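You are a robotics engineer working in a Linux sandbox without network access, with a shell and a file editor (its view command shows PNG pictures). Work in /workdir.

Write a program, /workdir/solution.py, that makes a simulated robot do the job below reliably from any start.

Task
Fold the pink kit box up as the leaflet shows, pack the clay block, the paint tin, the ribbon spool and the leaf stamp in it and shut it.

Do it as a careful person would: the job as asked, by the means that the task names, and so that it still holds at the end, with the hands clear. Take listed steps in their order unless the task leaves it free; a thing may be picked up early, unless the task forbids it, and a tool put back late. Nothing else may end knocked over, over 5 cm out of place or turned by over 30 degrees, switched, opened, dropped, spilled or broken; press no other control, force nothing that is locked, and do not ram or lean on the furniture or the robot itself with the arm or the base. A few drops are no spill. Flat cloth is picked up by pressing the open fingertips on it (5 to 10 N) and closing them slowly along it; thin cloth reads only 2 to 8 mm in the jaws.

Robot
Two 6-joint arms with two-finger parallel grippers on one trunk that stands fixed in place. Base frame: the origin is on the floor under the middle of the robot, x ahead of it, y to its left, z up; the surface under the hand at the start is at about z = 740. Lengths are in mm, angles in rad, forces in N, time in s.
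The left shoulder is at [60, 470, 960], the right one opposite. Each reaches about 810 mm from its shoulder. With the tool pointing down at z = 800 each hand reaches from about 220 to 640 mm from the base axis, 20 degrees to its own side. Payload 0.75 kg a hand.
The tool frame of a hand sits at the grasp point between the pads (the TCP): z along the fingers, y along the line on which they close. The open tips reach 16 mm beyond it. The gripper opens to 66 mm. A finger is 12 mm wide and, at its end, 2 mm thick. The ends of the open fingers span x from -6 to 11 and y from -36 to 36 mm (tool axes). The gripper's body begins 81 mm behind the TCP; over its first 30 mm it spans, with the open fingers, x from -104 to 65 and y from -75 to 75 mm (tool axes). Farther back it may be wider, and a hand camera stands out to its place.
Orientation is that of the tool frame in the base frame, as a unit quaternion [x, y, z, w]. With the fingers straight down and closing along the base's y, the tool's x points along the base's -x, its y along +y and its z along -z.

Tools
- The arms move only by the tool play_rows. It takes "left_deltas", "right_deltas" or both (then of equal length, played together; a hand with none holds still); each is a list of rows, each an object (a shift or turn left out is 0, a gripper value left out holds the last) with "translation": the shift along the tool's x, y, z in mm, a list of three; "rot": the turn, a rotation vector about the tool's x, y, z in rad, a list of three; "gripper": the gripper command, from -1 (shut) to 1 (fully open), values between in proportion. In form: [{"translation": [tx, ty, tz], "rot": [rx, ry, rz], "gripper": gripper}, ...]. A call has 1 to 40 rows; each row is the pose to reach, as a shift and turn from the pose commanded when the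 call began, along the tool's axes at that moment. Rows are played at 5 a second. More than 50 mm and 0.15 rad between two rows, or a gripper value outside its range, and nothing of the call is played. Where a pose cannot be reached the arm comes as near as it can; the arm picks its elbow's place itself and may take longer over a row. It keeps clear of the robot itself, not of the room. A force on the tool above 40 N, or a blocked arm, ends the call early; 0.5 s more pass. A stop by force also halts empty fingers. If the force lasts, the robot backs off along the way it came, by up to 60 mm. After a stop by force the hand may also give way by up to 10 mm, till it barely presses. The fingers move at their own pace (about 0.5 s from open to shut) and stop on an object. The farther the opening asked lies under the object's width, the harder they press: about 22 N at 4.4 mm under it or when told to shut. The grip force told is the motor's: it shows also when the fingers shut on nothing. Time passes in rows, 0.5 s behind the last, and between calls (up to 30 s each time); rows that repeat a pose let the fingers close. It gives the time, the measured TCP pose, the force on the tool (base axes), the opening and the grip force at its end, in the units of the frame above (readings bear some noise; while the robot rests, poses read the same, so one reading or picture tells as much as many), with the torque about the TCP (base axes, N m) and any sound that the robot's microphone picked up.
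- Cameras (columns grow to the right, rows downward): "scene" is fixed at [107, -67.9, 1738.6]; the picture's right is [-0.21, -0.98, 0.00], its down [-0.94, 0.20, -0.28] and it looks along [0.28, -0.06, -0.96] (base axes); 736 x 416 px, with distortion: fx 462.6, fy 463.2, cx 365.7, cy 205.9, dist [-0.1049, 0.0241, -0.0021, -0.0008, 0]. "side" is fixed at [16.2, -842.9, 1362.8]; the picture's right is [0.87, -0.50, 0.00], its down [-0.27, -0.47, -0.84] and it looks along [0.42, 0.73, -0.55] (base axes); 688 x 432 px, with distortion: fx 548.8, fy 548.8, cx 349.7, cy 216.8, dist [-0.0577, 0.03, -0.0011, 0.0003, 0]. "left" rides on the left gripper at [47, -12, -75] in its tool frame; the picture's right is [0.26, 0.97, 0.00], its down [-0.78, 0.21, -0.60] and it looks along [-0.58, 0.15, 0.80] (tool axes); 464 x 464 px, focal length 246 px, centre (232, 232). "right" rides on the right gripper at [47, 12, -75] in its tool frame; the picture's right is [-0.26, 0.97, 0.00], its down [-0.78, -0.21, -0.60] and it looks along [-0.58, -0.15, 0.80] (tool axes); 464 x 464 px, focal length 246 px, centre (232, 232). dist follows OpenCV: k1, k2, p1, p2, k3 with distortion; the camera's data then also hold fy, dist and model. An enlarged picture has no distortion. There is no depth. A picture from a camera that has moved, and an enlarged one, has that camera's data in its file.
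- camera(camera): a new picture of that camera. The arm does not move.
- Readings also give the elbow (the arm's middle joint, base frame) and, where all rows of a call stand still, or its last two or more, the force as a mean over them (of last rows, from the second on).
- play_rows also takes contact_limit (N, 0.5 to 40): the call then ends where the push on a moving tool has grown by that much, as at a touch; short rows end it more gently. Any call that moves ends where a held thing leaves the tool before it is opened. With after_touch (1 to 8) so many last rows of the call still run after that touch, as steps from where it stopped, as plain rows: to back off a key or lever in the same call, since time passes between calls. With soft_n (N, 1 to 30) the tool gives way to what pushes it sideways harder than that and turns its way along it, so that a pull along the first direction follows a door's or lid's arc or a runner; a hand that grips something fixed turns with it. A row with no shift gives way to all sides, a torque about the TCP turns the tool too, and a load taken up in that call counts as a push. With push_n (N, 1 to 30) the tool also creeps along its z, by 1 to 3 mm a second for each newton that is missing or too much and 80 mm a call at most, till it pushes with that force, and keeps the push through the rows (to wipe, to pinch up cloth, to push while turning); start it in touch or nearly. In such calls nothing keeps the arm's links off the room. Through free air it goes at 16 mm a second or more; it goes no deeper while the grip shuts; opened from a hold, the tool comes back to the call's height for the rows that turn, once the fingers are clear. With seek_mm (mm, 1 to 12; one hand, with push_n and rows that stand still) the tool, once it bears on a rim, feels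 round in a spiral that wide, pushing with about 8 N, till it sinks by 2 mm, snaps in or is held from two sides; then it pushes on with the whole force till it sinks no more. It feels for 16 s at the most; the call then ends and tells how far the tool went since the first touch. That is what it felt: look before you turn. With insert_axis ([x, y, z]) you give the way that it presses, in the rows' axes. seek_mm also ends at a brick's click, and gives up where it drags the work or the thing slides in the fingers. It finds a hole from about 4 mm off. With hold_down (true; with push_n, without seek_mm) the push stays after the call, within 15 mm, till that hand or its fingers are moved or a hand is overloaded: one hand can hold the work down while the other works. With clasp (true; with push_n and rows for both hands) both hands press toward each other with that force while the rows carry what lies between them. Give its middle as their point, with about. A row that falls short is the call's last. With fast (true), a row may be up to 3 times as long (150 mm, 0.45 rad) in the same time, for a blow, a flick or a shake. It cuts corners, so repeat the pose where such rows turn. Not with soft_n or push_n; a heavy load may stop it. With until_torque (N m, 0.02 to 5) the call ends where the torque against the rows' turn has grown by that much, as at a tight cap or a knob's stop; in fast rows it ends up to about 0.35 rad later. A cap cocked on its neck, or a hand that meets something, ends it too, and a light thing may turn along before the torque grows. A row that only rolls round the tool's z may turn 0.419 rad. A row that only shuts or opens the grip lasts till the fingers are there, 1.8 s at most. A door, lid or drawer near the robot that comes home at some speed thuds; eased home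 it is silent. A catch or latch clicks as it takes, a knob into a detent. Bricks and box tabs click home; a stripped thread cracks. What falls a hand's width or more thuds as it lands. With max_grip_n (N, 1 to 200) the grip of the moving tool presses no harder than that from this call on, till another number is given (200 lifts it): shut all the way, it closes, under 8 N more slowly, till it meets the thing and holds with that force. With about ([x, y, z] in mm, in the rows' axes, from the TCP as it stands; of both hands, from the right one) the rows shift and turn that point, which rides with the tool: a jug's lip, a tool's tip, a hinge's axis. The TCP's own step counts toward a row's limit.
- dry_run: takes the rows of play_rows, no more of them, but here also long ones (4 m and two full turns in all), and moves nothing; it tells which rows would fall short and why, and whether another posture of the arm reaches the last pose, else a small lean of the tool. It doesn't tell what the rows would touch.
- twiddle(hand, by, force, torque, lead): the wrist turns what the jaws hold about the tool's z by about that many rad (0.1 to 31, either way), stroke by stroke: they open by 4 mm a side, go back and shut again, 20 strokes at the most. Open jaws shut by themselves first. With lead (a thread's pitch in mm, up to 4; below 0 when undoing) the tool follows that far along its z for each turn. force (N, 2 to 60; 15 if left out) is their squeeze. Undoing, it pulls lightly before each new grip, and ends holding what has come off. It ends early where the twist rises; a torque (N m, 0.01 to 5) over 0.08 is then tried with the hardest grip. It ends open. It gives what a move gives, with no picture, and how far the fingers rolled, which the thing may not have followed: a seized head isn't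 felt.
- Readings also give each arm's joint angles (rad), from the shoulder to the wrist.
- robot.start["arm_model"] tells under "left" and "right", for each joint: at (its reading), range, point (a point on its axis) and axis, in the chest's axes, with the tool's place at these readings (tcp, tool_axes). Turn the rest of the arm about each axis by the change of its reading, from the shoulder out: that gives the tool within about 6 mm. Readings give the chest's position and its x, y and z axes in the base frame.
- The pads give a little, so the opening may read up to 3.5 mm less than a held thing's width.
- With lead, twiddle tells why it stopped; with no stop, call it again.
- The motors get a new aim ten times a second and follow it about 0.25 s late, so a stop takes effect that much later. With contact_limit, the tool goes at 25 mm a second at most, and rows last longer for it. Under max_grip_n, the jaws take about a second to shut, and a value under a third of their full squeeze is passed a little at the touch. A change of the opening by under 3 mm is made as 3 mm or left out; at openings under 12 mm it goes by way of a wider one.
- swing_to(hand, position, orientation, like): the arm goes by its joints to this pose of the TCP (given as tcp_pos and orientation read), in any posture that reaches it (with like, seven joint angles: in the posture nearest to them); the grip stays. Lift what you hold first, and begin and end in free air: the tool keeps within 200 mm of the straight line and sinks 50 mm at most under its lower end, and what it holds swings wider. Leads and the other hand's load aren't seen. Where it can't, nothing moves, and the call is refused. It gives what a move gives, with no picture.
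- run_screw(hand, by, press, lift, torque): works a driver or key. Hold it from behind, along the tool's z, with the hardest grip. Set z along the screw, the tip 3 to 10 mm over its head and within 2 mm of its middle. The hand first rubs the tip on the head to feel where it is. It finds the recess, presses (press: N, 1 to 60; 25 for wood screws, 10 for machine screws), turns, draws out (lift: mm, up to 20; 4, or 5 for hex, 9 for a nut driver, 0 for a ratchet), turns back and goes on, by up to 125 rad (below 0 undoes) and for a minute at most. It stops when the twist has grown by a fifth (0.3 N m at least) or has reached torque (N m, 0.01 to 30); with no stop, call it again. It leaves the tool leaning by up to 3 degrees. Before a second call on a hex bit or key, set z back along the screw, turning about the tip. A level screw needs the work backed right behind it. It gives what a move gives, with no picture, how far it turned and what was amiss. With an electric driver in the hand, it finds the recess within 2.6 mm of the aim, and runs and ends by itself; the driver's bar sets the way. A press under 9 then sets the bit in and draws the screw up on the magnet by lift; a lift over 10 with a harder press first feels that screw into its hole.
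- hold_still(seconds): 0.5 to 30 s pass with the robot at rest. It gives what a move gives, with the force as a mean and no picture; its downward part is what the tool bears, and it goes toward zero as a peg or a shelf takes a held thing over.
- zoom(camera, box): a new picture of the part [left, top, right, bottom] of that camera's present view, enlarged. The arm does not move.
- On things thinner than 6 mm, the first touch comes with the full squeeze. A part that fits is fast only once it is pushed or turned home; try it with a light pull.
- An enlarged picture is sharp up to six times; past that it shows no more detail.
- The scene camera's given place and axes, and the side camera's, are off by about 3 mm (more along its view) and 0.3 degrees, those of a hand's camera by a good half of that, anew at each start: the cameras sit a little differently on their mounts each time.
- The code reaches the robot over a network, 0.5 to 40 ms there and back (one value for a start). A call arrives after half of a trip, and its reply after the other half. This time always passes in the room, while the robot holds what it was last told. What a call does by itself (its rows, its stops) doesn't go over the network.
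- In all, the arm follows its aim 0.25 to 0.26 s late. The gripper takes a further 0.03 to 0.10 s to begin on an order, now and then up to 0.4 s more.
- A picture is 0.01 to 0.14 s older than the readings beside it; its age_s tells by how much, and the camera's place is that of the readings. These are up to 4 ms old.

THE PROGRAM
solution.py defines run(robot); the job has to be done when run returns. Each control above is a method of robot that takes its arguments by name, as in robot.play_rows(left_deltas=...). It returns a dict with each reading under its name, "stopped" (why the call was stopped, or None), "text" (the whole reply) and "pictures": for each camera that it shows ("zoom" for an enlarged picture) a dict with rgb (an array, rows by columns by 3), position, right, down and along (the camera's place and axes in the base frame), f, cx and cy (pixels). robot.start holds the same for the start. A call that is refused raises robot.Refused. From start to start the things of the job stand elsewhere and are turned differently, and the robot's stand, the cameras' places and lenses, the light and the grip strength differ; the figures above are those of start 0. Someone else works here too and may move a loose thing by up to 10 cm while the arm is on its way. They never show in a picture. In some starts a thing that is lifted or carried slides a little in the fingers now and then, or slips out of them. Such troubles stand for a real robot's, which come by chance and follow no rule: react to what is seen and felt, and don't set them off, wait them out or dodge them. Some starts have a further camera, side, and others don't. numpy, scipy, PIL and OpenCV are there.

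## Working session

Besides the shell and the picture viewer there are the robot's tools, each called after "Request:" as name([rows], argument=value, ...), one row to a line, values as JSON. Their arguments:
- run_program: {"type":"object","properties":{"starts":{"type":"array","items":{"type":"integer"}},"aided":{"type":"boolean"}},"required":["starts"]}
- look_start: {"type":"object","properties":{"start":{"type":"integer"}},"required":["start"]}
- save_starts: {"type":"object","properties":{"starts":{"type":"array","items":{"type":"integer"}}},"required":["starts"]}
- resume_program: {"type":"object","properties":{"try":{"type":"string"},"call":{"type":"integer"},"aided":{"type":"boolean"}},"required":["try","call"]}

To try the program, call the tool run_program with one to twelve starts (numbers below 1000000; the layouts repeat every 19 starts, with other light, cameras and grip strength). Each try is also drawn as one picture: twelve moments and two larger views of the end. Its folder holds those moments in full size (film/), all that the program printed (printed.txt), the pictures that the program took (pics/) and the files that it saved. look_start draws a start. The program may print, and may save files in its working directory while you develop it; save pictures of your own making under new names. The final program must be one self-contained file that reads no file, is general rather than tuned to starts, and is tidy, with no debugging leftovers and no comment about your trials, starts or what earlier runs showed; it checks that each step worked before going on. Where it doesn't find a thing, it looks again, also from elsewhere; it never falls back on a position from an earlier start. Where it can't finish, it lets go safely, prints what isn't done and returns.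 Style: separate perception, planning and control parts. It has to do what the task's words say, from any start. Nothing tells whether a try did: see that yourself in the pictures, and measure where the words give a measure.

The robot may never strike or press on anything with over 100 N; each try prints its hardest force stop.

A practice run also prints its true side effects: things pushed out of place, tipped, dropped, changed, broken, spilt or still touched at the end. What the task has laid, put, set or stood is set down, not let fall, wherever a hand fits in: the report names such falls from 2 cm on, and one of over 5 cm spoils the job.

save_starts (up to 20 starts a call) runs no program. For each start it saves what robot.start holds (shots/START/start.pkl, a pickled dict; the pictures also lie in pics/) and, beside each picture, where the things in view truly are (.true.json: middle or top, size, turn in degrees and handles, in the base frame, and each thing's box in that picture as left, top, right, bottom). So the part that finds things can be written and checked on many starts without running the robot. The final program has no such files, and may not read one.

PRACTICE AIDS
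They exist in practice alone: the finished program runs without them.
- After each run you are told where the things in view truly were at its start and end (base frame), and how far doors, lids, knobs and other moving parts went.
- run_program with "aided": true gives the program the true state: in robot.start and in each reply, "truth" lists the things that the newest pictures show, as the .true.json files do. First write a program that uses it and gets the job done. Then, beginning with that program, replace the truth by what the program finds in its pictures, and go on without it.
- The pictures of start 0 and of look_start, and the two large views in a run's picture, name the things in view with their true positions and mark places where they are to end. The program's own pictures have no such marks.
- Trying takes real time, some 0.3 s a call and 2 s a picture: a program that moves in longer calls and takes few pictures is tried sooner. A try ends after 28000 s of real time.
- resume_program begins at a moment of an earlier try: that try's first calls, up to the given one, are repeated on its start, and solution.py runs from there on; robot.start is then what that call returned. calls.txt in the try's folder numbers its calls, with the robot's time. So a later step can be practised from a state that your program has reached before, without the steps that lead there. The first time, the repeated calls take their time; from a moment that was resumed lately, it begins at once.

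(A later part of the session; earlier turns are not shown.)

Request:
run_program(starts=[133,144,145,146,147,148,149,150,151,152,153,154], aided=false)

```text
start 133: the program ran to its end; ended at 1051 s after 416 calls; force stops 0; side effects: none; picture: runs/084_start133/film.png
truly, at the start (base frame, mm): pink kit box middle [307.0, -155.0, 741.0], turned 125.0 degrees; clay block middle [428.0, 95.0, 749.0], turned -58.0 degrees; pink kit box inside top [306.0, -156.0, 743.0], turned 125.0 degrees; paint tin middle [523.0, 59.0, 749.0], turned -125.0 degrees; ribbon spool middle [555.0, -169.0, 749.0], turned -138.0 degrees; leaf stamp middle [591.0, -82.0, 749.0], turned -108.0 degrees; pink kit box right front ear middle [339.0, 3.0, 741.0], turned to -0.0 degrees (shut 90.0, open 0.0); pink kit box left side middle [371.0, -245.0, 741.0], turned to 0.0 degrees (shut 90.0, open 0.0); pink kit box left front ear middle [467.0, -177.0, 741.0], turned to -0.0 degrees (shut 90.0, open 0.0); pink kit box front wall middle [402.0, -88.0, 741.0], turned to -0.0 degrees (shut 90.0, open 0.0); pink kit box wall top middle [424.0, -72.0, 741.0], turned to -0.0 degrees (shut 90.0, open 0.0); pink kit box inner wall middle [446.0, -56.0, 741.0], turned to 0.0 degrees (shut 90.0, open 0.0); pink kit box left back ear middle [277.0, -312.0, 741.0], turned to 0.0 degrees (shut 90.0, open 0.0); pink kit box right side middle [243.0, -65.0, 741.0], turned to 0.0 degrees (shut 90.0, open 0.0); pink kit box back wall middle [213.0, -222.0, 741.0], turned to -0.0 degrees (shut 90.0, open 0.0); leaflet middle [588.0, -376.0, 873.0], turned -126.0 degrees
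truly, at the end (base frame, mm): pink kit box middle [423.0, -2.0, 741.0], turned 157.0 degrees; clay block middle [402.0, 33.0, 752.0], turned 157.0 degrees; pink kit box inside top [423.0, -4.0, 743.0], turned 157.0 degrees; paint tin middle [436.0, -43.0, 752.0], turned -118.0 degrees; ribbon spool middle [474.0, 6.0, 752.0], turned -131.0 degrees; leaf stamp middle [366.0, -28.0, 752.0], turned 7.0 degrees; pink kit box right front ear middle [406.0, 102.0, 766.0], turned to 89.6 degrees (shut 90.0, open 0.0); pink kit box wall top middle [459.0, 79.0, 789.0], turned to 90.9 degrees (shut 90.0, open 0.0); pink kit box front wall middle [460.0, 82.0, 766.0], turned to 89.4 degrees (shut 90.0, open 0.0); pink kit box lid flap middle [455.0, 72.0, 772.0], turned to 87.7 degrees (shut 90.0, open 0.0); pink kit box inner wall middle [457.0, 76.0, 766.0], turned to 88.3 degrees (shut 90.0, open 0.0); pink kit box right side middle [344.0, 32.0, 766.0], turned to 89.5 degrees (shut 90.0, open 0.0); pink kit box right lid wing middle [346.0, 27.0, 772.0], turned to 88.7 degrees (shut 90.0, open 0.0); pink kit box left front ear middle [511.0, 56.0, 766.0], turned to 89.6 degrees (shut 90.0, open 0.0); pink kit box lid middle [421.0, -9.0, 790.0], turned to 91.8 degrees (shut 90.0, open 0.0); leaflet middle [588.0, -376.0, 873.0], turned -126.0 degrees
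truly, parts that move: pink kit box right front ear turns from 90 (shut) to 0 (open) degrees: -0 at the start, -0 to 94 on the way, 89.6 at the end; pink kit box left side turns from 90 (shut) to 0 (open) degrees: 0 at the start, 0 to 134.7 on the way, 89.5 at the end; pink kit box left front ear turns from 90 (shut) to 0 (open) degrees: -0 at the start, -1.5 to 93.8 on the way, 89.6 at the end; pink kit box front wall turns from 90 (shut) to 0 (open) degrees: -0 at the start, -0.1 to 91.8 on the way, 89.4 at the end; pink kit box wall top turns from 90 (shut) to 0 (open) degrees: -0 at the start, -0 to 98.3 on the way, 90.9 at the end; pink kit box inner wall turns from 90 (shut) to 0 (open) degrees: 0 at the start, 0 to 106.8 on the way, 88.3 at the end; pink kit box left back ear turns from 90 (shut) to 0 (open) degrees: 0 at the start, -1.5 to 172 on the way, 93.1 at the end; pink kit box right side turns from 90 (shut) to 0 (open) degrees: 0 at the start, 0 to 129.7 on the way, 89.5 at the end
The box is folded, packed and shut.

start 144: the program ran to its end; ended at 1048 s after 427 calls; force stops 0; side effects: none; picture: runs/084_start144/film.png
truly, at the start (base frame, mm): pink kit box middle [334.0, -234.0, 741.0], turned 155.0 degrees; clay block middle [505.0, 86.0, 749.0], turned -42.0 degrees; pink kit box inside top [333.0, -236.0, 743.0], turned 155.0 degrees; paint tin middle [425.0, 1.0, 749.0], turned -160.0 degrees; ribbon spool middle [527.0, -194.0, 749.0], turned -135.0 degrees; leaf stamp middle [558.0, -113.0, 749.0], turned -96.0 degrees; pink kit box left side middle [434.0, -281.0, 741.0], turned to 0.0 degrees (shut 90.0, open 0.0); pink kit box back wall middle [285.0, -339.0, 741.0], turned to -0.0 degrees (shut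 90.0, open 0.0); pink kit box left back ear middle [385.0, -385.0, 741.0], turned to 0.0 degrees (shut 90.0, open 0.0); leaflet middle [598.0, -358.0, 873.0], turned -130.0 degrees; pink kit box front wall middle [382.0, -129.0, 741.0], turned to -0.0 degrees (shut 90.0, open 0.0); pink kit box left front ear middle [483.0, -174.0, 741.0], turned to -0.0 degrees (shut 90.0, open 0.0); pink kit box right side middle [233.0, -188.0, 741.0], turned to 0.0 degrees (shut 90.0, open 0.0); pink kit box wall top middle [394.0, -104.0, 741.0], turned to -0.0 degrees (shut 90.0, open 0.0); pink kit box right back ear middle [185.0, -292.0, 741.0], turned to 0.0 degrees (shut 90.0, open 0.0); pink kit box inner wall middle [405.0, -80.0, 741.0], turned to 0.0 degrees (shut 90.0, open 0.0)
truly, at the end (base frame, mm): pink kit box middle [420.0, -11.0, 741.0], turned 155.0 degrees; clay block middle [401.0, 22.0, 752.0], turned -25.0 degrees; pink kit box inside top [419.0, -12.0, 743.0], turned 155.0 degrees; paint tin middle [430.0, -54.0, 752.0], turned -156.0 degrees; ribbon spool middle [372.0, -42.0, 752.0], turned -131.0 degrees; leaf stamp middle [474.0, -5.0, 752.0], turned -146.0 degrees; pink kit box right front ear middle [406.0, 94.0, 766.0], turned to 89.6 degrees (shut 90.0, open 0.0); pink kit box wall top middle [458.0, 69.0, 790.0], turned to 90.6 degrees (shut 90.0, open 0.0); pink kit box front wall middle [459.0, 72.0, 766.0], turned to 89.4 degrees (shut 90.0, open 0.0); pink kit box inner wall middle [456.0, 66.0, 766.0], turned to 88.6 degrees (shut 90.0, open 0.0); pink kit box lid flap middle [454.0, 62.0, 768.0], turned to 86.9 degrees (shut 90.0, open 0.0); pink kit box right side middle [341.0, 26.0, 766.0], turned to 89.5 degrees (shut 90.0, open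 0.0); pink kit box right lid wing middle [344.0, 21.0, 770.0], turned to 88.9 degrees (shut 90.0, open 0.0); pink kit box left front ear middle [509.0, 44.0, 766.0], turned to 89.6 degrees (shut 90.0, open 0.0); pink kit box lid middle [417.0, -17.0, 789.0], turned to 92.9 degrees (shut 90.0, open 0.0); leaflet middle [598.0, -358.0, 873.0], turned -130.0 degrees
truly, parts that move: pink kit box left side turns from 90 (shut) to 0 (open) degrees: 0 at the start, 0 to 135.5 on the way, 89.5 at the end; pink kit box back wall turns from 90 (shut) to 0 (open) degrees: -0 at the start, -0.3 to 83.6 on the way, 13.2 at the end; pink kit box left back ear turns from 90 (shut) to 0 (open) degrees: 0 at the start, -1.6 to 172 on the way, 93.2 at the end; pink kit box front wall turns from 90 (shut) to 0 (open) degrees: -0 at the start, -0.1 to 90.9 on the way, 89.4 at the end; pink kit box left front ear turns from 90 (shut) to 0 (open) degrees: -0 at the start, -1.6 to 91.3 on the way, 89.6 at the end; pink kit box right side turns from 90 (shut) to 0 (open) degrees: 0 at the start, 0 to 131.5 on the way, 89.5 at the end; pink kit box wall top turns from 90 (shut) to 0 (open) degrees: -0 at the start, -0 to 98.2 on the way, 90.6 at the end; pink kit box right back ear turns from 90 (shut) to 0 (open) degrees: 0 at the start, 0 to 172 on the way, 93 at the end
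The box is folded, packed and shut.

start 145: the program ran to its end; ended at 1087 s after 420 calls; force stops 0; side effects: none; picture: runs/084_start145/film.png
truly, at the start (base frame, mm): pink kit box middle [298.0, -121.0, 741.0], turned 138.0 degrees; clay block middle [452.0, 87.0, 749.0], turned -83.0 degrees; pink kit box inside top [297.0, -122.0, 743.0], turned 138.0 degrees; paint tin middle [582.0, 45.0, 749.0], turned -165.0 degrees; ribbon spool middle [550.0, -205.0, 749.0], turned -110.0 degrees; leaf stamp middle [603.0, -141.0, 749.0], turned -82.0 degrees; pink kit box right front ear middle [295.0, 40.0, 741.0], turned to -0.0 degrees (shut 90.0, open 0.0); pink kit box inner wall middle [413.0, 5.0, 741.0], turned to 0.0 degrees (shut 90.0, open 0.0); pink kit box wall top middle [394.0, -15.0, 741.0], turned to -0.0 degrees (shut 90.0, open 0.0); pink kit box front wall middle [376.0, -35.0, 741.0], turned to -0.0 degrees (shut 90.0, open 0.0); pink kit box left side middle [381.0, -195.0, 741.0], turned to 0.0 degrees (shut 90.0, open 0.0); pink kit box right side middle [216.0, -47.0, 741.0], turned to 0.0 degrees (shut 90.0, open 0.0); pink kit box left back ear middle [303.0, -281.0, 741.0], turned to 0.0 degrees (shut 90.0, open 0.0); pink kit box left front ear middle [459.0, -108.0, 741.0], turned to -0.0 degrees (shut 90.0, open 0.0); pink kit box back wall middle [221.0, -207.0, 741.0], turned to -0.0 degrees (shut 90.0, open 0.0); leaflet middle [412.0, -467.0, 873.0], turned -134.0 degrees
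truly, at the end (base frame, mm): pink kit box middle [424.0, -5.0, 741.0], turned 159.0 degrees; clay block middle [400.0, 29.0, 752.0], turned -20.0 degrees; pink kit box inside top [424.0, -7.0, 743.0], turned 159.0 degrees; paint tin middle [436.0, -52.0, 752.0], turned 174.0 degrees; ribbon spool middle [381.0, -44.0, 752.0], turned -100.0 degrees; leaf stamp middle [474.0, 5.0, 752.0], turned -81.0 degrees; leaflet middle [412.0, -467.0, 873.0], turned -134.0 degrees; pink kit box right front ear middle [402.0, 98.0, 766.0], turned to 89.6 degrees (shut 90.0, open 0.0); pink kit box wall top middle [456.0, 78.0, 790.0], turned to 90.2 degrees (shut 90.0, open 0.0); pink kit box front wall middle [457.0, 81.0, 766.0], turned to 89.4 degrees (shut 90.0, open 0.0); pink kit box lid flap middle [453.0, 70.0, 772.0], turned to 87.8 degrees (shut 90.0, open 0.0); pink kit box inner wall middle [454.0, 74.0, 766.0], turned to 88.9 degrees (shut 90.0, open 0.0); pink kit box right side middle [343.0, 25.0, 766.0], turned to 89.6 degrees (shut 90.0, open 0.0); pink kit box right lid wing middle [346.0, 21.0, 772.0], turned to 88.8 degrees (shut 90.0, open 0.0); pink kit box left front ear middle [509.0, 57.0, 766.0], turned to 89.6 degrees (shut 90.0, open 0.0); pink kit box lid middle [422.0, -12.0, 790.0], turned to 91.7 degrees (shut 90.0, open 0.0)
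truly, parts that move: pink kit box right front ear turns from 90 (shut) to 0 (open) degrees: -0 at the start, -0.1 to 93.2 on the way, 89.6 at the end; pink kit box inner wall turns from 90 (shut) to 0 (open) degrees: 0 at the start, 0 to 108.9 on the way, 88.9 at the end; pink kit box wall top turns from 90 (shut) to 0 (open) degrees: -0 at the start, -0 to 98.2 on the way, 90.2 at the end; pink kit box front wall turns from 90 (shut) to 0 (open) degrees: -0 at the start, -0.1 to 91.5 on the way, 89.4 at the end; pink kit box left side turns from 90 (shut) to 0 (open) degrees: 0 at the start, 0 to 135.8 on the way, 89.6 at the end; pink kit box right side turns from 90 (shut) to 0 (open) degrees: 0 at the start, 0 to 133 on the way, 89.6 at the end; pink kit box left back ear turns from 90 (shut) to 0 (open) degrees: 0 at the start, -3.1 to 172 on the way, 93.1 at the end; pink kit box left front ear turns from 90 (shut) to 0 (open) degrees: -0 at the start, -3.1 to 92.6 on the way, 89.6 at the end
The box is folded, packed and shut.

start 146: the program ran to its end; ended at 1077 s after 441 calls; force stops 0; side effects: none; picture: runs/084_start146/film.png
truly, at the start (base frame, mm): pink kit box middle [323.0, -135.0, 741.0], turned 116.0 degrees; clay block middle [448.0, 70.0, 749.0], turned -51.0 degrees; pink kit box inside top [321.0, -135.0, 743.0], turned 116.0 degrees; paint tin middle [540.0, 21.0, 749.0], turned -157.0 degrees; ribbon spool middle [581.0, -250.0, 749.0], turned -159.0 degrees; leaf stamp middle [598.0, -63.0, 749.0], turned -144.0 degrees; pink kit box right side middle [274.0, -35.0, 741.0], turned to 0.0 degrees (shut 90.0, open 0.0); pink kit box right front ear middle [379.0, 17.0, 741.0], turned to -0.0 degrees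 (shut 90.0, open 0.0); pink kit box left side middle [372.0, -234.0, 741.0], turned to 0.0 degrees (shut 90.0, open 0.0); pink kit box left back ear middle [268.0, -285.0, 741.0], turned to 0.0 degrees (shut 90.0, open 0.0); pink kit box right back ear middle [171.0, -87.0, 741.0], turned to 0.0 degrees (shut 90.0, open 0.0); pink kit box back wall middle [219.0, -186.0, 741.0], turned to -0.0 degrees (shut 90.0, open 0.0); pink kit box left front ear middle [477.0, -182.0, 741.0], turned to -0.0 degrees (shut 90.0, open 0.0); leaflet middle [420.0, -500.0, 873.0], turned -147.0 degrees; pink kit box front wall middle [427.0, -83.0, 741.0], turned to -0.0 degrees (shut 90.0, open 0.0); pink kit box wall top middle [451.0, -71.0, 741.0], turned to -0.0 degrees (shut 90.0, open 0.0)
truly, at the end (base frame, mm): pink kit box middle [422.0, -4.0, 741.0], turned 157.0 degrees; clay block middle [405.0, 37.0, 752.0], turned -24.0 degrees; pink kit box inside top [422.0, -5.0, 743.0], turned 157.0 degrees; paint tin middle [432.0, -53.0, 752.0], turned 179.0 degrees; ribbon spool middle [371.0, -37.0, 752.0], turned -1.0 degrees; leaf stamp middle [474.0, 5.0, 752.0], turned -144.0 degrees; leaflet middle [420.0, -500.0, 873.0], turned -147.0 degrees; pink kit box right front ear middle [404.0, 100.0, 766.0], turned to 89.6 degrees (shut 90.0, open 0.0); pink kit box wall top middle [457.0, 78.0, 789.0], turned to 90.9 degrees (shut 90.0, open 0.0); pink kit box front wall middle [459.0, 81.0, 766.0], turned to 89.4 degrees (shut 90.0, open 0.0); pink kit box lid flap middle [454.0, 70.0, 772.0], turned to 87.7 degrees (shut 90.0, open 0.0); pink kit box inner wall middle [456.0, 74.0, 766.0], turned to 88.3 degrees (shut 90.0, open 0.0); pink kit box right side middle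 [343.0, 30.0, 766.0], turned to 89.5 degrees (shut 90.0, open 0.0); pink kit box right lid wing middle [345.0, 26.0, 772.0], turned to 88.7 degrees (shut 90.0, open 0.0); pink kit box left front ear middle [510.0, 55.0, 766.0], turned to 89.6 degrees (shut 90.0, open 0.0); pink kit box lid middle [420.0, -10.0, 791.0], turned to 91.8 degrees (shut 90.0, open 0.0)
truly, parts that move: pink kit box right side turns from 90 (shut) to 0 (open) degrees: 0 at the start, 0 to 128.9 on the way, 89.5 at the end; pink kit box right front ear turns from 90 (shut) to 0 (open) degrees: -0 at the start, -0.1 to 93 on the way, 89.6 at the end; pink kit box left side turns from 90 (shut) to 0 (open) degrees: 0 at the start, 0 to 134.8 on the way, 89.5 at the end; pink kit box left back ear turns from 90 (shut) to 0 (open) degrees: 0 at the start, -1.4 to 172 on the way, 93 at the end; pink kit box right back ear turns from 90 (shut) to 0 (open) degrees: 0 at the start, 0 to 172 on the way, 92.6 at the end; pink kit box back wall turns from 90 (shut) to 0 (open) degrees: -0 at the start, -0.4 to 83.4 on the way, 15.1 at the end; pink kit box left front ear turns from 90 (shut) to 0 (open) degrees: -0 at the start, -1.5 to 93.1 on the way, 89.6 at the end; pink kit box front wall turns from 90 (shut) to 0 (open) degrees: -0 at the start, -0.1 to 91.5 on the way, 89.4 at the end
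The box is folded, packed and shut.

start 147: the program ran to its end; ended at 1059 s after 415 calls; force stops 0; side effects: none; picture: runs/084_start147/film.png
truly, at the start (base frame, mm): pink kit box middle [335.0, -131.0, 741.0], turned 154.0 degrees; clay block middle [422.0, 85.0, 749.0], turned -31.0 degrees; pink kit box inside top [334.0, -133.0, 743.0], turned 154.0 degrees; paint tin middle [572.0, 9.0, 749.0], turned -131.0 degrees; ribbon spool middle [588.0, -178.0, 749.0], turned -137.0 degrees; leaf stamp middle [607.0, -87.0, 749.0], turned -132.0 degrees; leaflet middle [427.0, -505.0, 873.0], turned -132.0 degrees; pink kit box left back ear middle [385.0, -283.0, 741.0], turned to 0.0 degrees (shut 90.0, open 0.0); pink kit box left lid wing middle [326.0, -382.0, 741.0], turned to 0.0 degrees (shut 90.0, open 0.0); pink kit box left side middle [435.0, -179.0, 741.0], turned to 0.0 degrees (shut 90.0, open 0.0); pink kit box back wall middle [285.0, -236.0, 741.0], turned to -0.0 degrees (shut 90.0, open 0.0); pink kit box lid middle [237.0, -335.0, 741.0], turned to 0.0 degrees (shut 90.0, open 0.0); pink kit box right front ear middle [286.0, 22.0, 741.0], turned to -0.0 degrees (shut 90.0, open 0.0); pink kit box left front ear middle [485.0, -73.0, 741.0], turned to -0.0 degrees (shut 90.0, open 0.0); pink kit box wall top middle [397.0, -2.0, 741.0], turned to -0.0 degrees (shut 90.0, open 0.0); pink kit box front wall middle [385.0, -27.0, 741.0], turned to -0.0 degrees (shut 90.0, open 0.0)
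truly, at the end (base frame, mm): pink kit box middle [417.0, -5.0, 741.0], turned 157.0 degrees; clay block middle [394.0, 32.0, 752.0], turned -23.0 degrees; pink kit box inside top [416.0, -6.0, 743.0], turned 157.0 degrees; paint tin middle [428.0, -47.0, 752.0], turned -125.0 degrees; ribbon spool middle [466.0, 4.0, 752.0], turned -129.0 degrees; leaf stamp middle [366.0, -27.0, 752.0], turned -23.0 degrees; pink kit box right front ear middle [399.0, 99.0, 766.0], turned to 89.6 degrees (shut 90.0, open 0.0); leaflet middle [427.0, -505.0, 873.0], turned -132.0 degrees; pink kit box wall top middle [452.0, 77.0, 789.0], turned to 91.5 degrees (shut 90.0, open 0.0); pink kit box front wall middle [453.0, 80.0, 766.0], turned to 89.4 degrees (shut 90.0, open 0.0); pink kit box lid flap middle [449.0, 69.0, 772.0], turned to 87.8 degrees (shut 90.0, open 0.0); pink kit box inner wall middle [451.0, 73.0, 766.0], turned to 87.7 degrees (shut 90.0, open 0.0); pink kit box right side middle [337.0, 30.0, 766.0], turned to 89.5 degrees (shut 90.0, open 0.0); pink kit box right lid wing middle [340.0, 25.0, 772.0], turned to 88.7 degrees (shut 90.0, open 0.0); pink kit box left front ear middle [505.0, 54.0, 766.0], turned to 89.6 degrees (shut 90.0, open 0.0); pink kit box lid middle [414.0, -11.0, 791.0], turned to 91.7 degrees (shut 90.0, open 0.0)
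truly, parts that move: pink kit box left back ear turns from 90 (shut) to 0 (open) degrees: 0 at the start, -1.4 to 172 on the way, 93.2 at the end; pink kit box left lid wing turns from 90 (shut) to 0 (open) degrees: 0 at the start, 0 to 172 on the way, 90.1 at the end; pink kit box left side turns from 90 (shut) to 0 (open) degrees: 0 at the start, 0 to 135 on the way, 89.5 at the end; pink kit box back wall turns from 90 (shut) to 0 (open) degrees: -0 at the start, -0.5 to 83.2 on the way, 15.2 at the end; pink kit box lid turns from 90 (shut) to 0 (open) degrees: 0 at the start, -1.5 to 93.7 on the way, 91.7 at the end; pink kit box right front ear turns from 90 (shut) to 0 (open) degrees: -0 at the start, -0.2 to 91 on the way, 89.6 at the end; pink kit box left front ear turns from 90 (shut) to 0 (open) degrees: -0 at the start, -1.4 to 90.9 on the way, 89.6 at the end; pink kit box wall top turns from 90 (shut) to 0 (open) degrees: -0 at the start, -0 to 98.3 on the way, 91.5 at the end
The box is folded, packed and shut.

start 148: the program ran to its end; ended at 1084 s after 439 calls; force stops 0; side effects: none; picture: runs/084_start148/film.png
truly, at the start (base frame, mm): pink kit box middle [298.0, -178.0, 741.0], turned 130.0 degrees; clay block middle [453.0, 88.0, 749.0], turned -30.0 degrees; pink kit box inside top [297.0, -179.0, 743.0], turned 130.0 degrees; paint tin middle [520.0, -39.0, 749.0], turned -118.0 degrees; ribbon spool middle [544.0, -165.0, 749.0], turned -140.0 degrees; leaf stamp middle [602.0, -116.0, 749.0], turned -89.0 degrees; pink kit box right front ear middle [317.0, -17.0, 741.0], turned to -0.0 degrees (shut 90.0, open 0.0); leaflet middle [540.0, -408.0, 873.0], turned -134.0 degrees; pink kit box left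 side middle [369.0, -262.0, 741.0], turned to 0.0 degrees (shut 90.0, open 0.0); pink kit box left back ear middle [281.0, -336.0, 741.0], turned to 0.0 degrees (shut 90.0, open 0.0); pink kit box inner wall middle [428.0, -68.0, 741.0], turned to 0.0 degrees (shut 90.0, open 0.0); pink kit box wall top middle [408.0, -85.0, 741.0], turned to -0.0 degrees (shut 90.0, open 0.0); pink kit box front wall middle [387.0, -103.0, 741.0], turned to -0.0 degrees (shut 90.0, open 0.0); pink kit box back wall middle [210.0, -252.0, 741.0], turned to -0.0 degrees (shut 90.0, open 0.0); pink kit box right side middle [227.0, -93.0, 741.0], turned to 0.0 degrees (shut 90.0, open 0.0); pink kit box left front ear middle [459.0, -187.0, 741.0], turned to -0.0 degrees (shut 90.0, open 0.0)
truly, at the end (base frame, mm): pink kit box middle [419.0, -8.0, 741.0], turned 154.0 degrees; clay block middle [399.0, 26.0, 752.0], turned -25.0 degrees; pink kit box inside top [418.0, -9.0, 743.0], turned 154.0 degrees; paint tin middle [368.0, -36.0, 752.0], turned 97.0 degrees; ribbon spool middle [426.0, -68.0, 752.0], turned 163.0 degrees; leaf stamp middle [472.0, -2.0, 752.0], turned -86.0 degrees; pink kit box right front ear middle [406.0, 97.0, 766.0], turned to 89.6 degrees (shut 90.0, open 0.0); pink kit box wall top middle [457.0, 72.0, 790.0], turned to 89.4 degrees (shut 90.0, open 0.0); pink kit box front wall middle [459.0, 75.0, 766.0], turned to 89.4 degrees (shut 90.0, open 0.0); pink kit box lid flap middle [454.0, 65.0, 772.0], turned to 87.8 degrees (shut 90.0, open 0.0); pink kit box inner wall middle [456.0, 68.0, 766.0], turned to 89.8 degrees (shut 90.0, open 0.0); pink kit box right side middle [341.0, 30.0, 766.0], turned to 89.6 degrees (shut 90.0, open 0.0); pink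 kit box right lid wing middle [343.0, 25.0, 772.0], turned to 89.0 degrees (shut 90.0, open 0.0); leaflet middle [540.0, -408.0, 873.0], turned -134.0 degrees; pink kit box left front ear middle [509.0, 47.0, 766.0], turned to 89.6 degrees (shut 90.0, open 0.0); pink kit box lid middle [416.0, -14.0, 790.0], turned to 91.7 degrees (shut 90.0, open 0.0)
truly, parts that move: pink kit box right front ear turns from 90 (shut) to 0 (open) degrees: -0 at the start, -0 to 92.8 on the way, 89.6 at the end; pink kit box left side turns from 90 (shut) to 0 (open) degrees: 0 at the start, 0 to 135.9 on the way, 89.6 at the end; pink kit box left back ear turns from 90 (shut) to 0 (open) degrees: 0 at the start, -3 to 172 on the way, 92.9 at the end; pink kit box inner wall turns from 90 (shut) to 0 (open) degrees: 0 at the start, 0 to 109.3 on the way, 89.8 at the end; pink kit box wall top turns from 90 (shut) to 0 (open) degrees: -0 at the start, -0 to 98.3 on the way, 89.4 at the end; pink kit box front wall turns from 90 (shut) to 0 (open) degrees: -0 at the start, -0.1 to 91.4 on the way, 89.4 at the end; pink kit box back wall turns from 90 (shut) to 0 (open) degrees: -0 at the start, -0.4 to 82.8 on the way, 14.7 at the end; pink kit box right side turns from 90 (shut) to 0 (open) degrees: 0 at the start, 0 to 131.2 on the way, 89.6 at the end
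The box is folded, packed and shut.

start 149: the program ran to its end; ended at 1097 s after 440 calls; force stops 0; side effects: none; picture: runs/084_start149/film.png
truly, at the start (base frame, mm): pink kit box middle [309.0, -204.0, 741.0], turned 131.0 degrees; clay block middle [487.0, 81.0, 749.0], turned -64.0 degrees; pink kit box inside top [307.0, -205.0, 743.0], turned 131.0 degrees; paint tin middle [394.0, 52.0, 749.0], turned -143.0 degrees; ribbon spool middle [626.0, -131.0, 749.0], turned -157.0 degrees; leaf stamp middle [559.0, -26.0, 749.0], turned -139.0 degrees; pink kit box left side middle [382.0, -287.0, 741.0], turned to 0.0 degrees (shut 90.0, open 0.0); leaflet middle [516.0, -419.0, 873.0], turned -139.0 degrees; pink kit box left front ear middle [470.0, -209.0, 741.0], turned to -0.0 degrees (shut 90.0, open 0.0); pink kit box left back ear middle [295.0, -363.0, 741.0], turned to 0.0 degrees (shut 90.0, open 0.0); pink kit box front wall middle [395.0, -127.0, 741.0], turned to -0.0 degrees (shut 90.0, open 0.0); pink kit box back wall middle [222.0, -280.0, 741.0], turned to -0.0 degrees (shut 90.0, open 0.0); pink kit box wall top middle [416.0, -109.0, 741.0], turned to -0.0 degrees (shut 90.0, open 0.0); pink kit box inner wall middle [436.0, -91.0, 741.0], turned to 0.0 degrees (shut 90.0, open 0.0); pink kit box right side middle [235.0, -121.0, 741.0], turned to 0.0 degrees (shut 90.0, open 0.0); pink kit box right front ear middle [324.0, -43.0, 741.0], turned to -0.0 degrees (shut 90.0, open 0.0)
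truly, at the end (base frame, mm): pink kit box middle [418.0, -10.0, 741.0], turned 157.0 degrees; clay block middle [396.0, 23.0, 752.0], turned -24.0 degrees; pink kit box inside top [417.0, -12.0, 743.0], turned 157.0 degrees; paint tin middle [467.0, -10.0, 752.0], turned -166.0 degrees; ribbon spool middle [430.0, -70.0, 752.0], turned 148.0 degrees; leaf stamp middle [365.0, -35.0, 752.0], turned -113.0 degrees; pink kit box right front ear middle [400.0, 94.0, 766.0], turned to 89.6 degrees (shut 90.0, open 0.0); pink kit box wall top middle [453.0, 71.0, 789.0], turned to 91.2 degrees (shut 90.0, open 0.0); pink kit box front wall middle [454.0, 74.0, 766.0], turned to 89.4 degrees (shut 90.0, open 0.0); pink kit box lid flap middle [450.0, 64.0, 770.0], turned to 87.8 degrees (shut 90.0, open 0.0); pink kit box inner wall middle [452.0, 68.0, 766.0], turned to 87.9 degrees (shut 90.0, open 0.0); leaflet middle [516.0, -419.0, 873.0], turned -139.0 degrees; pink kit box right side middle [338.0, 24.0, 766.0], turned to 89.6 degrees (shut 90.0, open 0.0); pink kit box right lid wing middle [341.0, 19.0, 771.0], turned to 88.4 degrees (shut 90.0, open 0.0); pink kit box left front ear middle [506.0, 48.0, 766.0], turned to 89.6 degrees (shut 90.0, open 0.0); pink kit box lid middle [415.0, -16.0, 790.0], turned to 91.9 degrees (shut 90.0, open 0.0)
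truly, parts that move: pink kit box left side turns from 90 (shut) to 0 (open) degrees: 0 at the start, 0 to 135.1 on the way, 89.6 at the end; pink kit box left front ear turns from 90 (shut) to 0 (open) degrees: -0 at the start, -2 to 91.5 on the way, 89.6 at the end; pink kit box left back ear turns from 90 (shut) to 0 (open) degrees: 0 at the start, -2 to 172 on the way, 85.3 at the end; pink kit box front wall turns from 90 (shut) to 0 (open) degrees: -0 at the start, -0.1 to 91.1 on the way, 89.4 at the end; pink kit box back wall turns from 90 (shut) to 0 (open) degrees: -0 at the start, -0.8 to 83.2 on the way, 14.4 at the end; pink kit box wall top turns from 90 (shut) to 0 (open) degrees: -0 at the start, -0 to 98.3 on the way, 91.2 at the end; pink kit box inner wall turns from 90 (shut) to 0 (open) degrees: 0 at the start, 0 to 107.2 on the way, 87.9 at the end; pink kit box right side turns from 90 (shut) to 0 (open) degrees: 0 at the start, 0 to 132 on the way, 89.6 at the end
The box is folded, packed and shut.

start 150: the program ran to its end; ended at 1070 s after 429 calls; force stops 1, the hardest at 40 N; side effects: none; picture: runs/084_start150/film.png
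truly, at the start (base frame, mm): pink kit box middle [326.0, -152.0, 741.0], turned 142.0 degrees; clay block middle [421.0, 78.0, 749.0], turned -35.0 degrees; pink kit box inside top [325.0, -153.0, 743.0], turned 142.0 degrees; paint tin middle [561.0, 27.0, 749.0], turned -145.0 degrees; ribbon spool middle [585.0, -162.0, 749.0], turned -117.0 degrees; leaf stamp middle [570.0, -77.0, 749.0], turned -128.0 degrees; pink kit box right front ear middle [312.0, 9.0, 741.0], turned to -0.0 degrees (shut 90.0, open 0.0); pink kit box inner wall middle [431.0, -19.0, 741.0], turned to 0.0 degrees (shut 90.0, open 0.0); pink kit box wall top middle [415.0, -40.0, 741.0], turned to -0.0 degrees (shut 90.0, open 0.0); pink kit box front wall middle [398.0, -61.0, 741.0], turned to -0.0 degrees (shut 90.0, open 0.0); pink kit box left side middle [413.0, -221.0, 741.0], turned to 0.0 degrees (shut 90.0, open 0.0); leaflet middle [397.0, -459.0, 873.0], turned -134.0 degrees; pink kit box left back ear middle [341.0, -311.0, 741.0], turned to 0.0 degrees (shut 90.0, open 0.0); pink kit box back wall middle [254.0, -243.0, 741.0], turned to -0.0 degrees (shut 90.0, open 0.0); pink kit box right side middle [239.0, -83.0, 741.0], turned to 0.0 degrees (shut 90.0, open 0.0); pink kit box left front ear middle [485.0, -128.0, 741.0], turned to -0.0 degrees (shut 90.0, open 0.0)
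truly, at the end (base frame, mm): pink kit box middle [418.0, -12.0, 741.0], turned 152.0 degrees; clay block middle [398.0, 26.0, 752.0], turned 152.0 degrees; pink kit box inside top [417.0, -13.0, 743.0], turned 152.0 degrees; paint tin middle [426.0, -61.0, 752.0], turned -143.0 degrees; ribbon spool middle [468.0, -7.0, 752.0], turned -115.0 degrees; leaf stamp middle [363.0, -34.0, 752.0], turned -118.0 degrees; leaflet middle [397.0, -459.0, 873.0], turned -134.0 degrees; pink kit box right front ear middle [408.0, 93.0, 766.0], turned to 89.6 degrees (shut 90.0, open 0.0); pink kit box wall top middle [459.0, 67.0, 790.0], turned to 88.9 degrees (shut 90.0, open 0.0); pink kit box front wall middle [461.0, 69.0, 766.0], turned to 89.4 degrees (shut 90.0, open 0.0); pink kit box lid flap middle [455.0, 59.0, 771.0], turned to 87.6 degrees (shut 90.0, open 0.0); pink kit box inner wall middle [457.0, 63.0, 766.0], turned to 90.2 degrees (shut 90.0, open 0.0); pink kit box right side middle [341.0, 29.0, 766.0], turned to 89.5 degrees (shut 90.0, open 0.0); pink kit box right lid wing middle [344.0, 23.0, 771.0], turned to 90.5 degrees (shut 90.0, open 0.0); pink kit box left front ear middle [510.0, 40.0, 766.0], turned to 89.6 degrees (shut 90.0, open 0.0); pink kit box lid middle [415.0, -18.0, 790.0], turned to 92.1 degrees (shut 90.0, open 0.0)
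truly, parts that move: pink kit box right front ear turns from 90 (shut) to 0 (open) degrees: -0 at the start, -0.1 to 91.7 on the way, 89.6 at the end; pink kit box inner wall turns from 90 (shut) to 0 (open) degrees: 0 at the start, 0 to 108.4 on the way, 90.2 at the end; pink kit box wall top turns from 90 (shut) to 0 (open) degrees: -0 at the start, -0 to 98.2 on the way, 88.9 at the end; pink kit box front wall turns from 90 (shut) to 0 (open) degrees: -0 at the start, -0.1 to 91.1 on the way, 89.4 at the end; pink kit box left side turns from 90 (shut) to 0 (open) degrees: 0 at the start, 0 to 135.6 on the way, 89.5 at the end; pink kit box left back ear turns from 90 (shut) to 0 (open) degrees: 0 at the start, -2.8 to 172 on the way, 93 at the end; pink kit box back wall turns from 90 (shut) to 0 (open) degrees: -0 at the start, -0.3 to 82.7 on the way, 12 at the end; pink kit box right side turns from 90 (shut) to 0 (open) degrees: 0 at the start, 0 to 131.5 on the way, 89.5 at the end
folding the left-hand wing: a move ended early: stopped in row 19 (right hand): the force on the tool passed its limit at 40 N (the readings are from after the stop); the commanded pose is now the measured one
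The box is folded, packed and shut.

start 151: the program ran to its end; ended at 1146 s after 458 calls; force stops 0; side effects: none; picture: runs/084_start151/film.png
truly, at the start (base frame, mm): pink kit box middle [294.0, -118.0, 741.0], turned 127.0 degrees; clay block middle [414.0, 124.0, 749.0], turned -49.0 degrees; pink kit box inside top [293.0, -119.0, 743.0], turned 127.0 degrees; paint tin middle [538.0, 64.0, 749.0], turned -100.0 degrees; ribbon spool middle [563.0, -230.0, 749.0], turned -136.0 degrees; leaf stamp middle [589.0, -88.0, 749.0], turned -91.0 degrees; leaflet middle [400.0, -481.0, 873.0], turned -150.0 degrees; pink kit box right front ear middle [320.0, 41.0, 741.0], turned to -0.0 degrees (shut 90.0, open 0.0); pink kit box wall top middle [408.0, -31.0, 741.0], turned to -0.0 degrees (shut 90.0, open 0.0); pink kit box inner wall middle [429.0, -14.0, 741.0], turned to 0.0 degrees (shut 90.0, open 0.0); pink kit box front wall middle [386.0, -47.0, 741.0], turned to -0.0 degrees (shut 90.0, open 0.0); pink kit box right side middle [227.0, -30.0, 741.0], turned to 0.0 degrees (shut 90.0, open 0.0); pink kit box left front ear middle [455.0, -134.0, 741.0], turned to -0.0 degrees (shut 90.0, open 0.0); pink kit box left back ear middle [270.0, -275.0, 741.0], turned to 0.0 degrees (shut 90.0, open 0.0); pink kit box left lid wing middle [173.0, -337.0, 741.0], turned to 0.0 degrees (shut 90.0, open 0.0); pink kit box left side middle [361.0, -206.0, 741.0], turned to 0.0 degrees (shut 90.0, open 0.0)
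truly, at the end (base frame, mm): pink kit box middle [419.0, -1.0, 741.0], turned 158.0 degrees; clay block middle [399.0, 35.0, 752.0], turned -22.0 degrees; pink kit box inside top [418.0, -3.0, 743.0], turned 158.0 degrees; paint tin middle [432.0, -43.0, 752.0], turned -79.0 degrees; ribbon spool middle [366.0, -22.0, 752.0], turned -68.0 degrees; leaf stamp middle [470.0, 5.0, 752.0], turned -82.0 degrees; leaflet middle [400.0, -481.0, 873.0], turned -150.0 degrees; pink kit box right front ear middle [399.0, 103.0, 766.0], turned to 89.6 degrees (shut 90.0, open 0.0); pink kit box wall top middle [452.0, 81.0, 789.0], turned to 91.9 degrees (shut 90.0, open 0.0); pink kit box front wall middle [453.0, 84.0, 766.0], turned to 89.4 degrees (shut 90.0, open 0.0); pink kit box lid flap middle [449.0, 74.0, 772.0], turned to 87.8 degrees (shut 90.0, open 0.0); pink kit box inner wall middle [451.0, 78.0, 766.0], turned to 87.2 degrees (shut 90.0, open 0.0); pink kit box right side middle [339.0, 31.0, 766.0], turned to 89.5 degrees (shut 90.0, open 0.0); pink kit box right lid wing middle [343.0, 26.0, 772.0], turned to 93.0 degrees (shut 90.0, open 0.0); pink kit box left front ear middle [505.0, 60.0, 766.0], turned to 89.6 degrees (shut 90.0, open 0.0); pink kit box lid middle [416.0, -8.0, 791.0], turned to 91.7 degrees (shut 90.0, open 0.0)
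truly, parts that move: pink kit box right front ear turns from 90 (shut) to 0 (open) degrees: -0 at the start, -0 to 90.9 on the way, 89.6 at the end; pink kit box wall top turns from 90 (shut) to 0 (open) degrees: -0 at the start, -0 to 98.2 on the way, 91.9 at the end; pink kit box inner wall turns from 90 (shut) to 0 (open) degrees: 0 at the start, 0 to 107.3 on the way, 87.2 at the end; pink kit box front wall turns from 90 (shut) to 0 (open) degrees: -0 at the start, -0.1 to 90.8 on the way, 89.4 at the end; pink kit box right side turns from 90 (shut) to 0 (open) degrees: 0 at the start, 0 to 130.3 on the way, 89.5 at the end; pink kit box left front ear turns from 90 (shut) to 0 (open) degrees: -0 at the start, -3.5 to 90.8 on the way, 89.6 at the end; pink kit box left back ear turns from 90 (shut) to 0 (open) degrees: 0 at the start, -3.5 to 172 on the way, 93.1 at the end; pink kit box left lid wing turns from 90 (shut) to 0 (open) degrees: 0 at the start, 0 to 172 on the way, 90.1 at the end
setting the clay block aside: the clay block is not in the grip
setting the paint tin aside: a move ended early: stopped in row 5 (left hand): the held thing left the tool; the commanded pose is now the measured one
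packing the things: a move ended early: stopped in row 3 (right hand): the held thing left the tool; the commanded pose is now the measured one
The box is folded, packed and shut.

start 152: the program ran to its end; ended at 1036 s after 415 calls; force stops 1, the hardest at 40 N; side effects: none; picture: runs/084_start152/film.png
truly, at the start (base frame, mm): pink kit box middle [307.0, -155.0, 741.0], turned 125.0 degrees; clay block middle [428.0, 95.0, 749.0], turned -58.0 degrees; pink kit box inside top [306.0, -156.0, 743.0], turned 125.0 degrees; paint tin middle [523.0, 59.0, 749.0], turned -125.0 degrees; ribbon spool middle [555.0, -169.0, 749.0], turned -138.0 degrees; leaf stamp middle [591.0, -82.0, 749.0], turned -108.0 degrees; leaflet middle [588.0, -376.0, 873.0], turned -126.0 degrees; pink kit box left side middle [371.0, -245.0, 741.0], turned to 0.0 degrees (shut 90.0, open 0.0); pink kit box left back ear middle [277.0, -312.0, 741.0], turned to 0.0 degrees (shut 90.0, open 0.0); pink kit box right front ear middle [339.0, 3.0, 741.0], turned to -0.0 degrees (shut 90.0, open 0.0); pink kit box left front ear middle [467.0, -177.0, 741.0], turned to -0.0 degrees (shut 90.0, open 0.0); pink kit box inner wall middle [446.0, -56.0, 741.0], turned to 0.0 degrees (shut 90.0, open 0.0); pink kit box wall top middle [424.0, -72.0, 741.0], turned to -0.0 degrees (shut 90.0, open 0.0); pink kit box front wall middle [402.0, -88.0, 741.0], turned to -0.0 degrees (shut 90.0, open 0.0); pink kit box right side middle [243.0, -65.0, 741.0], turned to 0.0 degrees (shut 90.0, open 0.0); pink kit box back wall middle [213.0, -222.0, 741.0], turned to -0.0 degrees (shut 90.0, open 0.0)
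truly, at the end (base frame, mm): pink kit box middle [421.0, -8.0, 741.0], turned 157.0 degrees; clay block middle [400.0, 27.0, 752.0], turned 157.0 degrees; pink kit box inside top [420.0, -9.0, 743.0], turned 157.0 degrees; paint tin middle [434.0, -49.0, 752.0], turned -118.0 degrees; ribbon spool middle [472.0, 0.0, 752.0], turned -131.0 degrees; leaf stamp middle [363.0, -32.0, 752.0], turned 6.0 degrees; pink kit box right front ear middle [403.0, 96.0, 766.0], turned to 89.6 degrees (shut 90.0, open 0.0); pink kit box wall top middle [456.0, 74.0, 789.0], turned to 90.8 degrees (shut 90.0, open 0.0); pink kit box front wall middle [458.0, 77.0, 766.0], turned to 89.4 degrees (shut 90.0, open 0.0); pink kit box lid flap middle [453.0, 66.0, 772.0], turned to 87.6 degrees (shut 90.0, open 0.0); pink kit box inner wall middle [455.0, 70.0, 766.0], turned to 88.3 degrees (shut 90.0, open 0.0); pink kit box right side middle [342.0, 27.0, 766.0], turned to 89.5 degrees (shut 90.0, open 0.0); pink kit box right lid wing middle [345.0, 21.0, 772.0], turned to 92.7 degrees (shut 90.0, open 0.0); pink kit box left front ear middle [509.0, 51.0, 766.0], turned to 89.6 degrees (shut 90.0, open 0.0); pink kit box lid middle [418.0, -14.0, 790.0], turned to 91.9 degrees (shut 90.0, open 0.0); leaflet middle [588.0, -376.0, 873.0], turned -126.0 degrees
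truly, parts that move: pink kit box left side turns from 90 (shut) to 0 (open) degrees: 0 at the start, 0 to 140.2 on the way, 89.5 at the end; pink kit box left back ear turns from 90 (shut) to 0 (open) degrees: 0 at the start, -11.7 to 172 on the way, 92.8 at the end; pink kit box right front ear turns from 90 (shut) to 0 (open) degrees: -0 at the start, -0 to 90.7 on the way, 89.6 at the end; pink kit box left front ear turns from 90 (shut) to 0 (open) degrees: -0 at the start, -11.8 to 90.7 on the way, 89.6 at the end; pink kit box inner wall turns from 90 (shut) to 0 (open) degrees: 0 at the start, 0 to 108 on the way, 88.3 at the end; pink kit box wall top turns from 90 (shut) to 0 (open) degrees: -0 at the start, -0 to 98.3 on the way, 90.8 at the end; pink kit box front wall turns from 90 (shut) to 0 (open) degrees: -0 at the start, -0.1 to 90.7 on the way, 89.4 at the end; pink kit box right side turns from 90 (shut) to 0 (open) degrees: 0 at the start, 0 to 130.4 on the way, 89.5 at the end
folding the left-hand wing: a move ended early: stopped in row 1 (left hand): the force on the tool passed its limit at 40 N (the readings are from after the stop); the commanded pose is now the measured one
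The box is folded, packed and shut.

start 153: the program ran to its end; ended at 1104 s after 443 calls; force stops 0; side effects: none; picture: runs/084_start153/film.png
truly, at the start (base frame, mm): pink kit box middle [297.0, -95.0, 741.0], turned 149.0 degrees; clay block middle [437.0, 120.0, 749.0], turned -75.0 degrees; pink kit box inside top [296.0, -96.0, 743.0], turned 149.0 degrees; paint tin middle [510.0, 2.0, 749.0], turned -108.0 degrees; ribbon spool middle [503.0, -208.0, 749.0], turned -155.0 degrees; leaf stamp middle [590.0, -127.0, 749.0], turned -83.0 degrees; pink kit box right front ear middle [263.0, 63.0, 741.0], turned to -0.0 degrees (shut 90.0, open 0.0); pink kit box front wall middle [357.0, 4.0, 741.0], turned to -0.0 degrees (shut 90.0, open 0.0); pink kit box wall top middle [371.0, 28.0, 741.0], turned to -0.0 degrees (shut 90.0, open 0.0); pink kit box inner wall middle [385.0, 51.0, 741.0], turned to 0.0 degrees (shut 90.0, open 0.0); pink kit box left back ear middle [331.0, -251.0, 741.0], turned to 0.0 degrees (shut 90.0, open 0.0); pink kit box right side middle [202.0, -37.0, 741.0], turned to 0.0 degrees (shut 90.0, open 0.0); pink kit box left side middle [391.0, -152.0, 741.0], turned to 0.0 degrees (shut 90.0, open 0.0); pink kit box back wall middle [236.0, -194.0, 741.0], turned to -0.0 degrees (shut 90.0, open 0.0); pink kit box left lid wing middle [263.0, -343.0, 741.0], turned to 0.0 degrees (shut 90.0, open 0.0); leaflet middle [444.0, -499.0, 873.0], turned -137.0 degrees
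truly, at the end (base frame, mm): pink kit box middle [420.0, -10.0, 741.0], turned 158.0 degrees; clay block middle [399.0, 25.0, 752.0], turned -23.0 degrees; pink kit box inside top [419.0, -11.0, 743.0], turned 158.0 degrees; paint tin middle [432.0, -57.0, 752.0], turned -131.0 degrees; ribbon spool middle [371.0, -42.0, 752.0], turned -146.0 degrees; leaf stamp middle [471.0, 2.0, 752.0], turned -82.0 degrees; pink kit box right front ear middle [400.0, 94.0, 766.0], turned to 89.6 degrees (shut 90.0, open 0.0); leaflet middle [444.0, -499.0, 873.0], turned -137.0 degrees; pink kit box wall top middle [453.0, 72.0, 790.0], turned to 89.2 degrees (shut 90.0, open 0.0); pink kit box front wall middle [454.0, 75.0, 766.0], turned to 89.4 degrees (shut 90.0, open 0.0); pink kit box lid flap middle [450.0, 65.0, 772.0], turned to 87.9 degrees (shut 90.0, open 0.0); pink kit box inner wall middle [452.0, 69.0, 766.0], turned to 89.9 degrees (shut 90.0, open 0.0); pink kit box right side middle [340.0, 23.0, 766.0], turned to 89.5 degrees (shut 90.0, open 0.0); pink kit box right lid wing middle [342.0, 18.0, 772.0], turned to 89.6 degrees (shut 90.0, open 0.0); pink kit box left front ear middle [506.0, 51.0, 766.0], turned to 89.6 degrees (shut 90.0, open 0.0); pink kit box lid middle [417.0, -16.0, 791.0], turned to 91.7 degrees (shut 90.0, open 0.0)
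truly, parts that move: pink kit box right front ear turns from 90 (shut) to 0 (open) degrees: -0 at the start, -0.1 to 91 on the way, 89.6 at the end; pink kit box front wall turns from 90 (shut) to 0 (open) degrees: -0 at the start, -0.1 to 90.8 on the way, 89.4 at the end; pink kit box wall top turns from 90 (shut) to 0 (open) degrees: -0 at the start, -0 to 98.3 on the way, 89.2 at the end; pink kit box inner wall turns from 90 (shut) to 0 (open) degrees: 0 at the start, 0 to 110.1 on the way, 89.9 at the end; pink kit box left back ear turns from 90 (shut) to 0 (open) degrees: 0 at the start, -3.1 to 172 on the way, 93 at the end; pink kit box right side turns from 90 (shut) to 0 (open) degrees: 0 at the start, 0 to 131.5 on the way, 89.5 at the end; pink kit box left side turns from 90 (shut) to 0 (open) degrees: 0 at the start, 0 to 135.9 on the way, 89.6 at the end; pink kit box back wall turns from 90 (shut) to 0 (open) degrees: -0 at the start, -0.6 to 83.6 on the way, 14.6 at the end
setting the clay block aside: the clay block is not in the grip
The box is folded, packed and shut.

start 154: the program ran to its end; ended at 1064 s after 426 calls; force stops 0; side effects: none; picture: runs/084_start154/film.png
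truly, at the start (base frame, mm): pink kit box middle [280.0, -105.0, 741.0], turned 140.0 degrees; clay block middle [487.0, 77.0, 749.0], turned -50.0 degrees; pink kit box inside top [279.0, -106.0, 743.0], turned 140.0 degrees; paint tin middle [531.0, -36.0, 749.0], turned -168.0 degrees; ribbon spool middle [426.0, -257.0, 749.0], turned -105.0 degrees; leaf stamp middle [599.0, -121.0, 749.0], turned -129.0 degrees; leaflet middle [469.0, -500.0, 873.0], turned -143.0 degrees; pink kit box right front ear middle [271.0, 56.0, 741.0], turned to -0.0 degrees (shut 90.0, open 0.0); pink kit box inner wall middle [390.0, 25.0, 741.0], turned to 0.0 degrees (shut 90.0, open 0.0); pink kit box wall top middle [372.0, 5.0, 741.0], turned to -0.0 degrees (shut 90.0, open 0.0); pink kit box front wall middle [354.0, -16.0, 741.0], turned to -0.0 degrees (shut 90.0, open 0.0); pink kit box left back ear middle [290.0, -264.0, 741.0], turned to 0.0 degrees (shut 90.0, open 0.0); pink kit box left side middle [364.0, -176.0, 741.0], turned to 0.0 degrees (shut 90.0, open 0.0); pink kit box right side middle [195.0, -33.0, 741.0], turned to 0.0 degrees (shut 90.0, open 0.0); pink kit box left front ear middle [440.0, -86.0, 741.0], turned to -0.0 degrees (shut 90.0, open 0.0); pink kit box left lid wing middle [209.0, -345.0, 741.0], turned to 0.0 degrees (shut 90.0, open 0.0)
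truly, at the end (base frame, mm): pink kit box middle [412.0, -10.0, 741.0], turned 153.0 degrees; clay block middle [394.0, 21.0, 752.0], turned -26.0 degrees; pink kit box inside top [411.0, -12.0, 743.0], turned 153.0 degrees; paint tin middle [419.0, -70.0, 752.0], turned 135.0 degrees; ribbon spool middle [358.0, -38.0, 752.0], turned -131.0 degrees; leaf stamp middle [465.0, -6.0, 752.0], turned -147.0 degrees; pink kit box right front ear middle [400.0, 95.0, 766.0], turned to 89.6 degrees (shut 90.0, open 0.0); pink kit box wall top middle [452.0, 69.0, 790.0], turned to 89.7 degrees (shut 90.0, open 0.0); leaflet middle [469.0, -500.0, 873.0], turned -143.0 degrees; pink kit box front wall middle [453.0, 72.0, 766.0], turned to 89.4 degrees (shut 90.0, open 0.0); pink kit box lid flap middle [448.0, 62.0, 773.0], turned to 88.0 degrees (shut 90.0, open 0.0); pink kit box inner wall middle [450.0, 65.0, 766.0], turned to 89.5 degrees (shut 90.0, open 0.0); pink kit box right side middle [335.0, 29.0, 766.0], turned to 89.5 degrees (shut 90.0, open 0.0); pink kit box right lid wing middle [337.0, 24.0, 772.0], turned to 89.0 degrees (shut 90.0, open 0.0); pink kit box left front ear middle [503.0, 43.0, 766.0], turned to 89.6 degrees (shut 90.0, open 0.0); pink kit box lid middle [409.0, -16.0, 791.0], turned to 91.5 degrees (shut 90.0, open 0.0)
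truly, parts that move: pink kit box right front ear turns from 90 (shut) to 0 (open) degrees: -0 at the start, -0.2 to 90.7 on the way, 89.6 at the end; pink kit box inner wall turns from 90 (shut) to 0 (open) degrees: 0 at the start, 0 to 109.3 on the way, 89.5 at the end; pink kit box wall top turns from 90 (shut) to 0 (open) degrees: -0 at the start, -0 to 98.3 on the way, 89.7 at the end; pink kit box front wall turns from 90 (shut) to 0 (open) degrees: -0 at the start, -0.1 to 90.7 on the way, 89.4 at the end; pink kit box left back ear turns from 90 (shut) to 0 (open) degrees: 0 at the start, -1.7 to 172 on the way, 93.1 at the end; pink kit box left side turns from 90 (shut) to 0 (open) degrees: 0 at the start, 0 to 135 on the way, 89.5 at the end; pink kit box right side turns from 90 (shut) to 0 (open) degrees: 0 at the start, 0 to 131.1 on the way, 89.5 at the end; pink kit box left front ear turns from 90 (shut) to 0 (open) degrees: -0 at the start, -1.8 to 90.8 on the way, 89.6 at the end
The box is folded, packed and shut.
```

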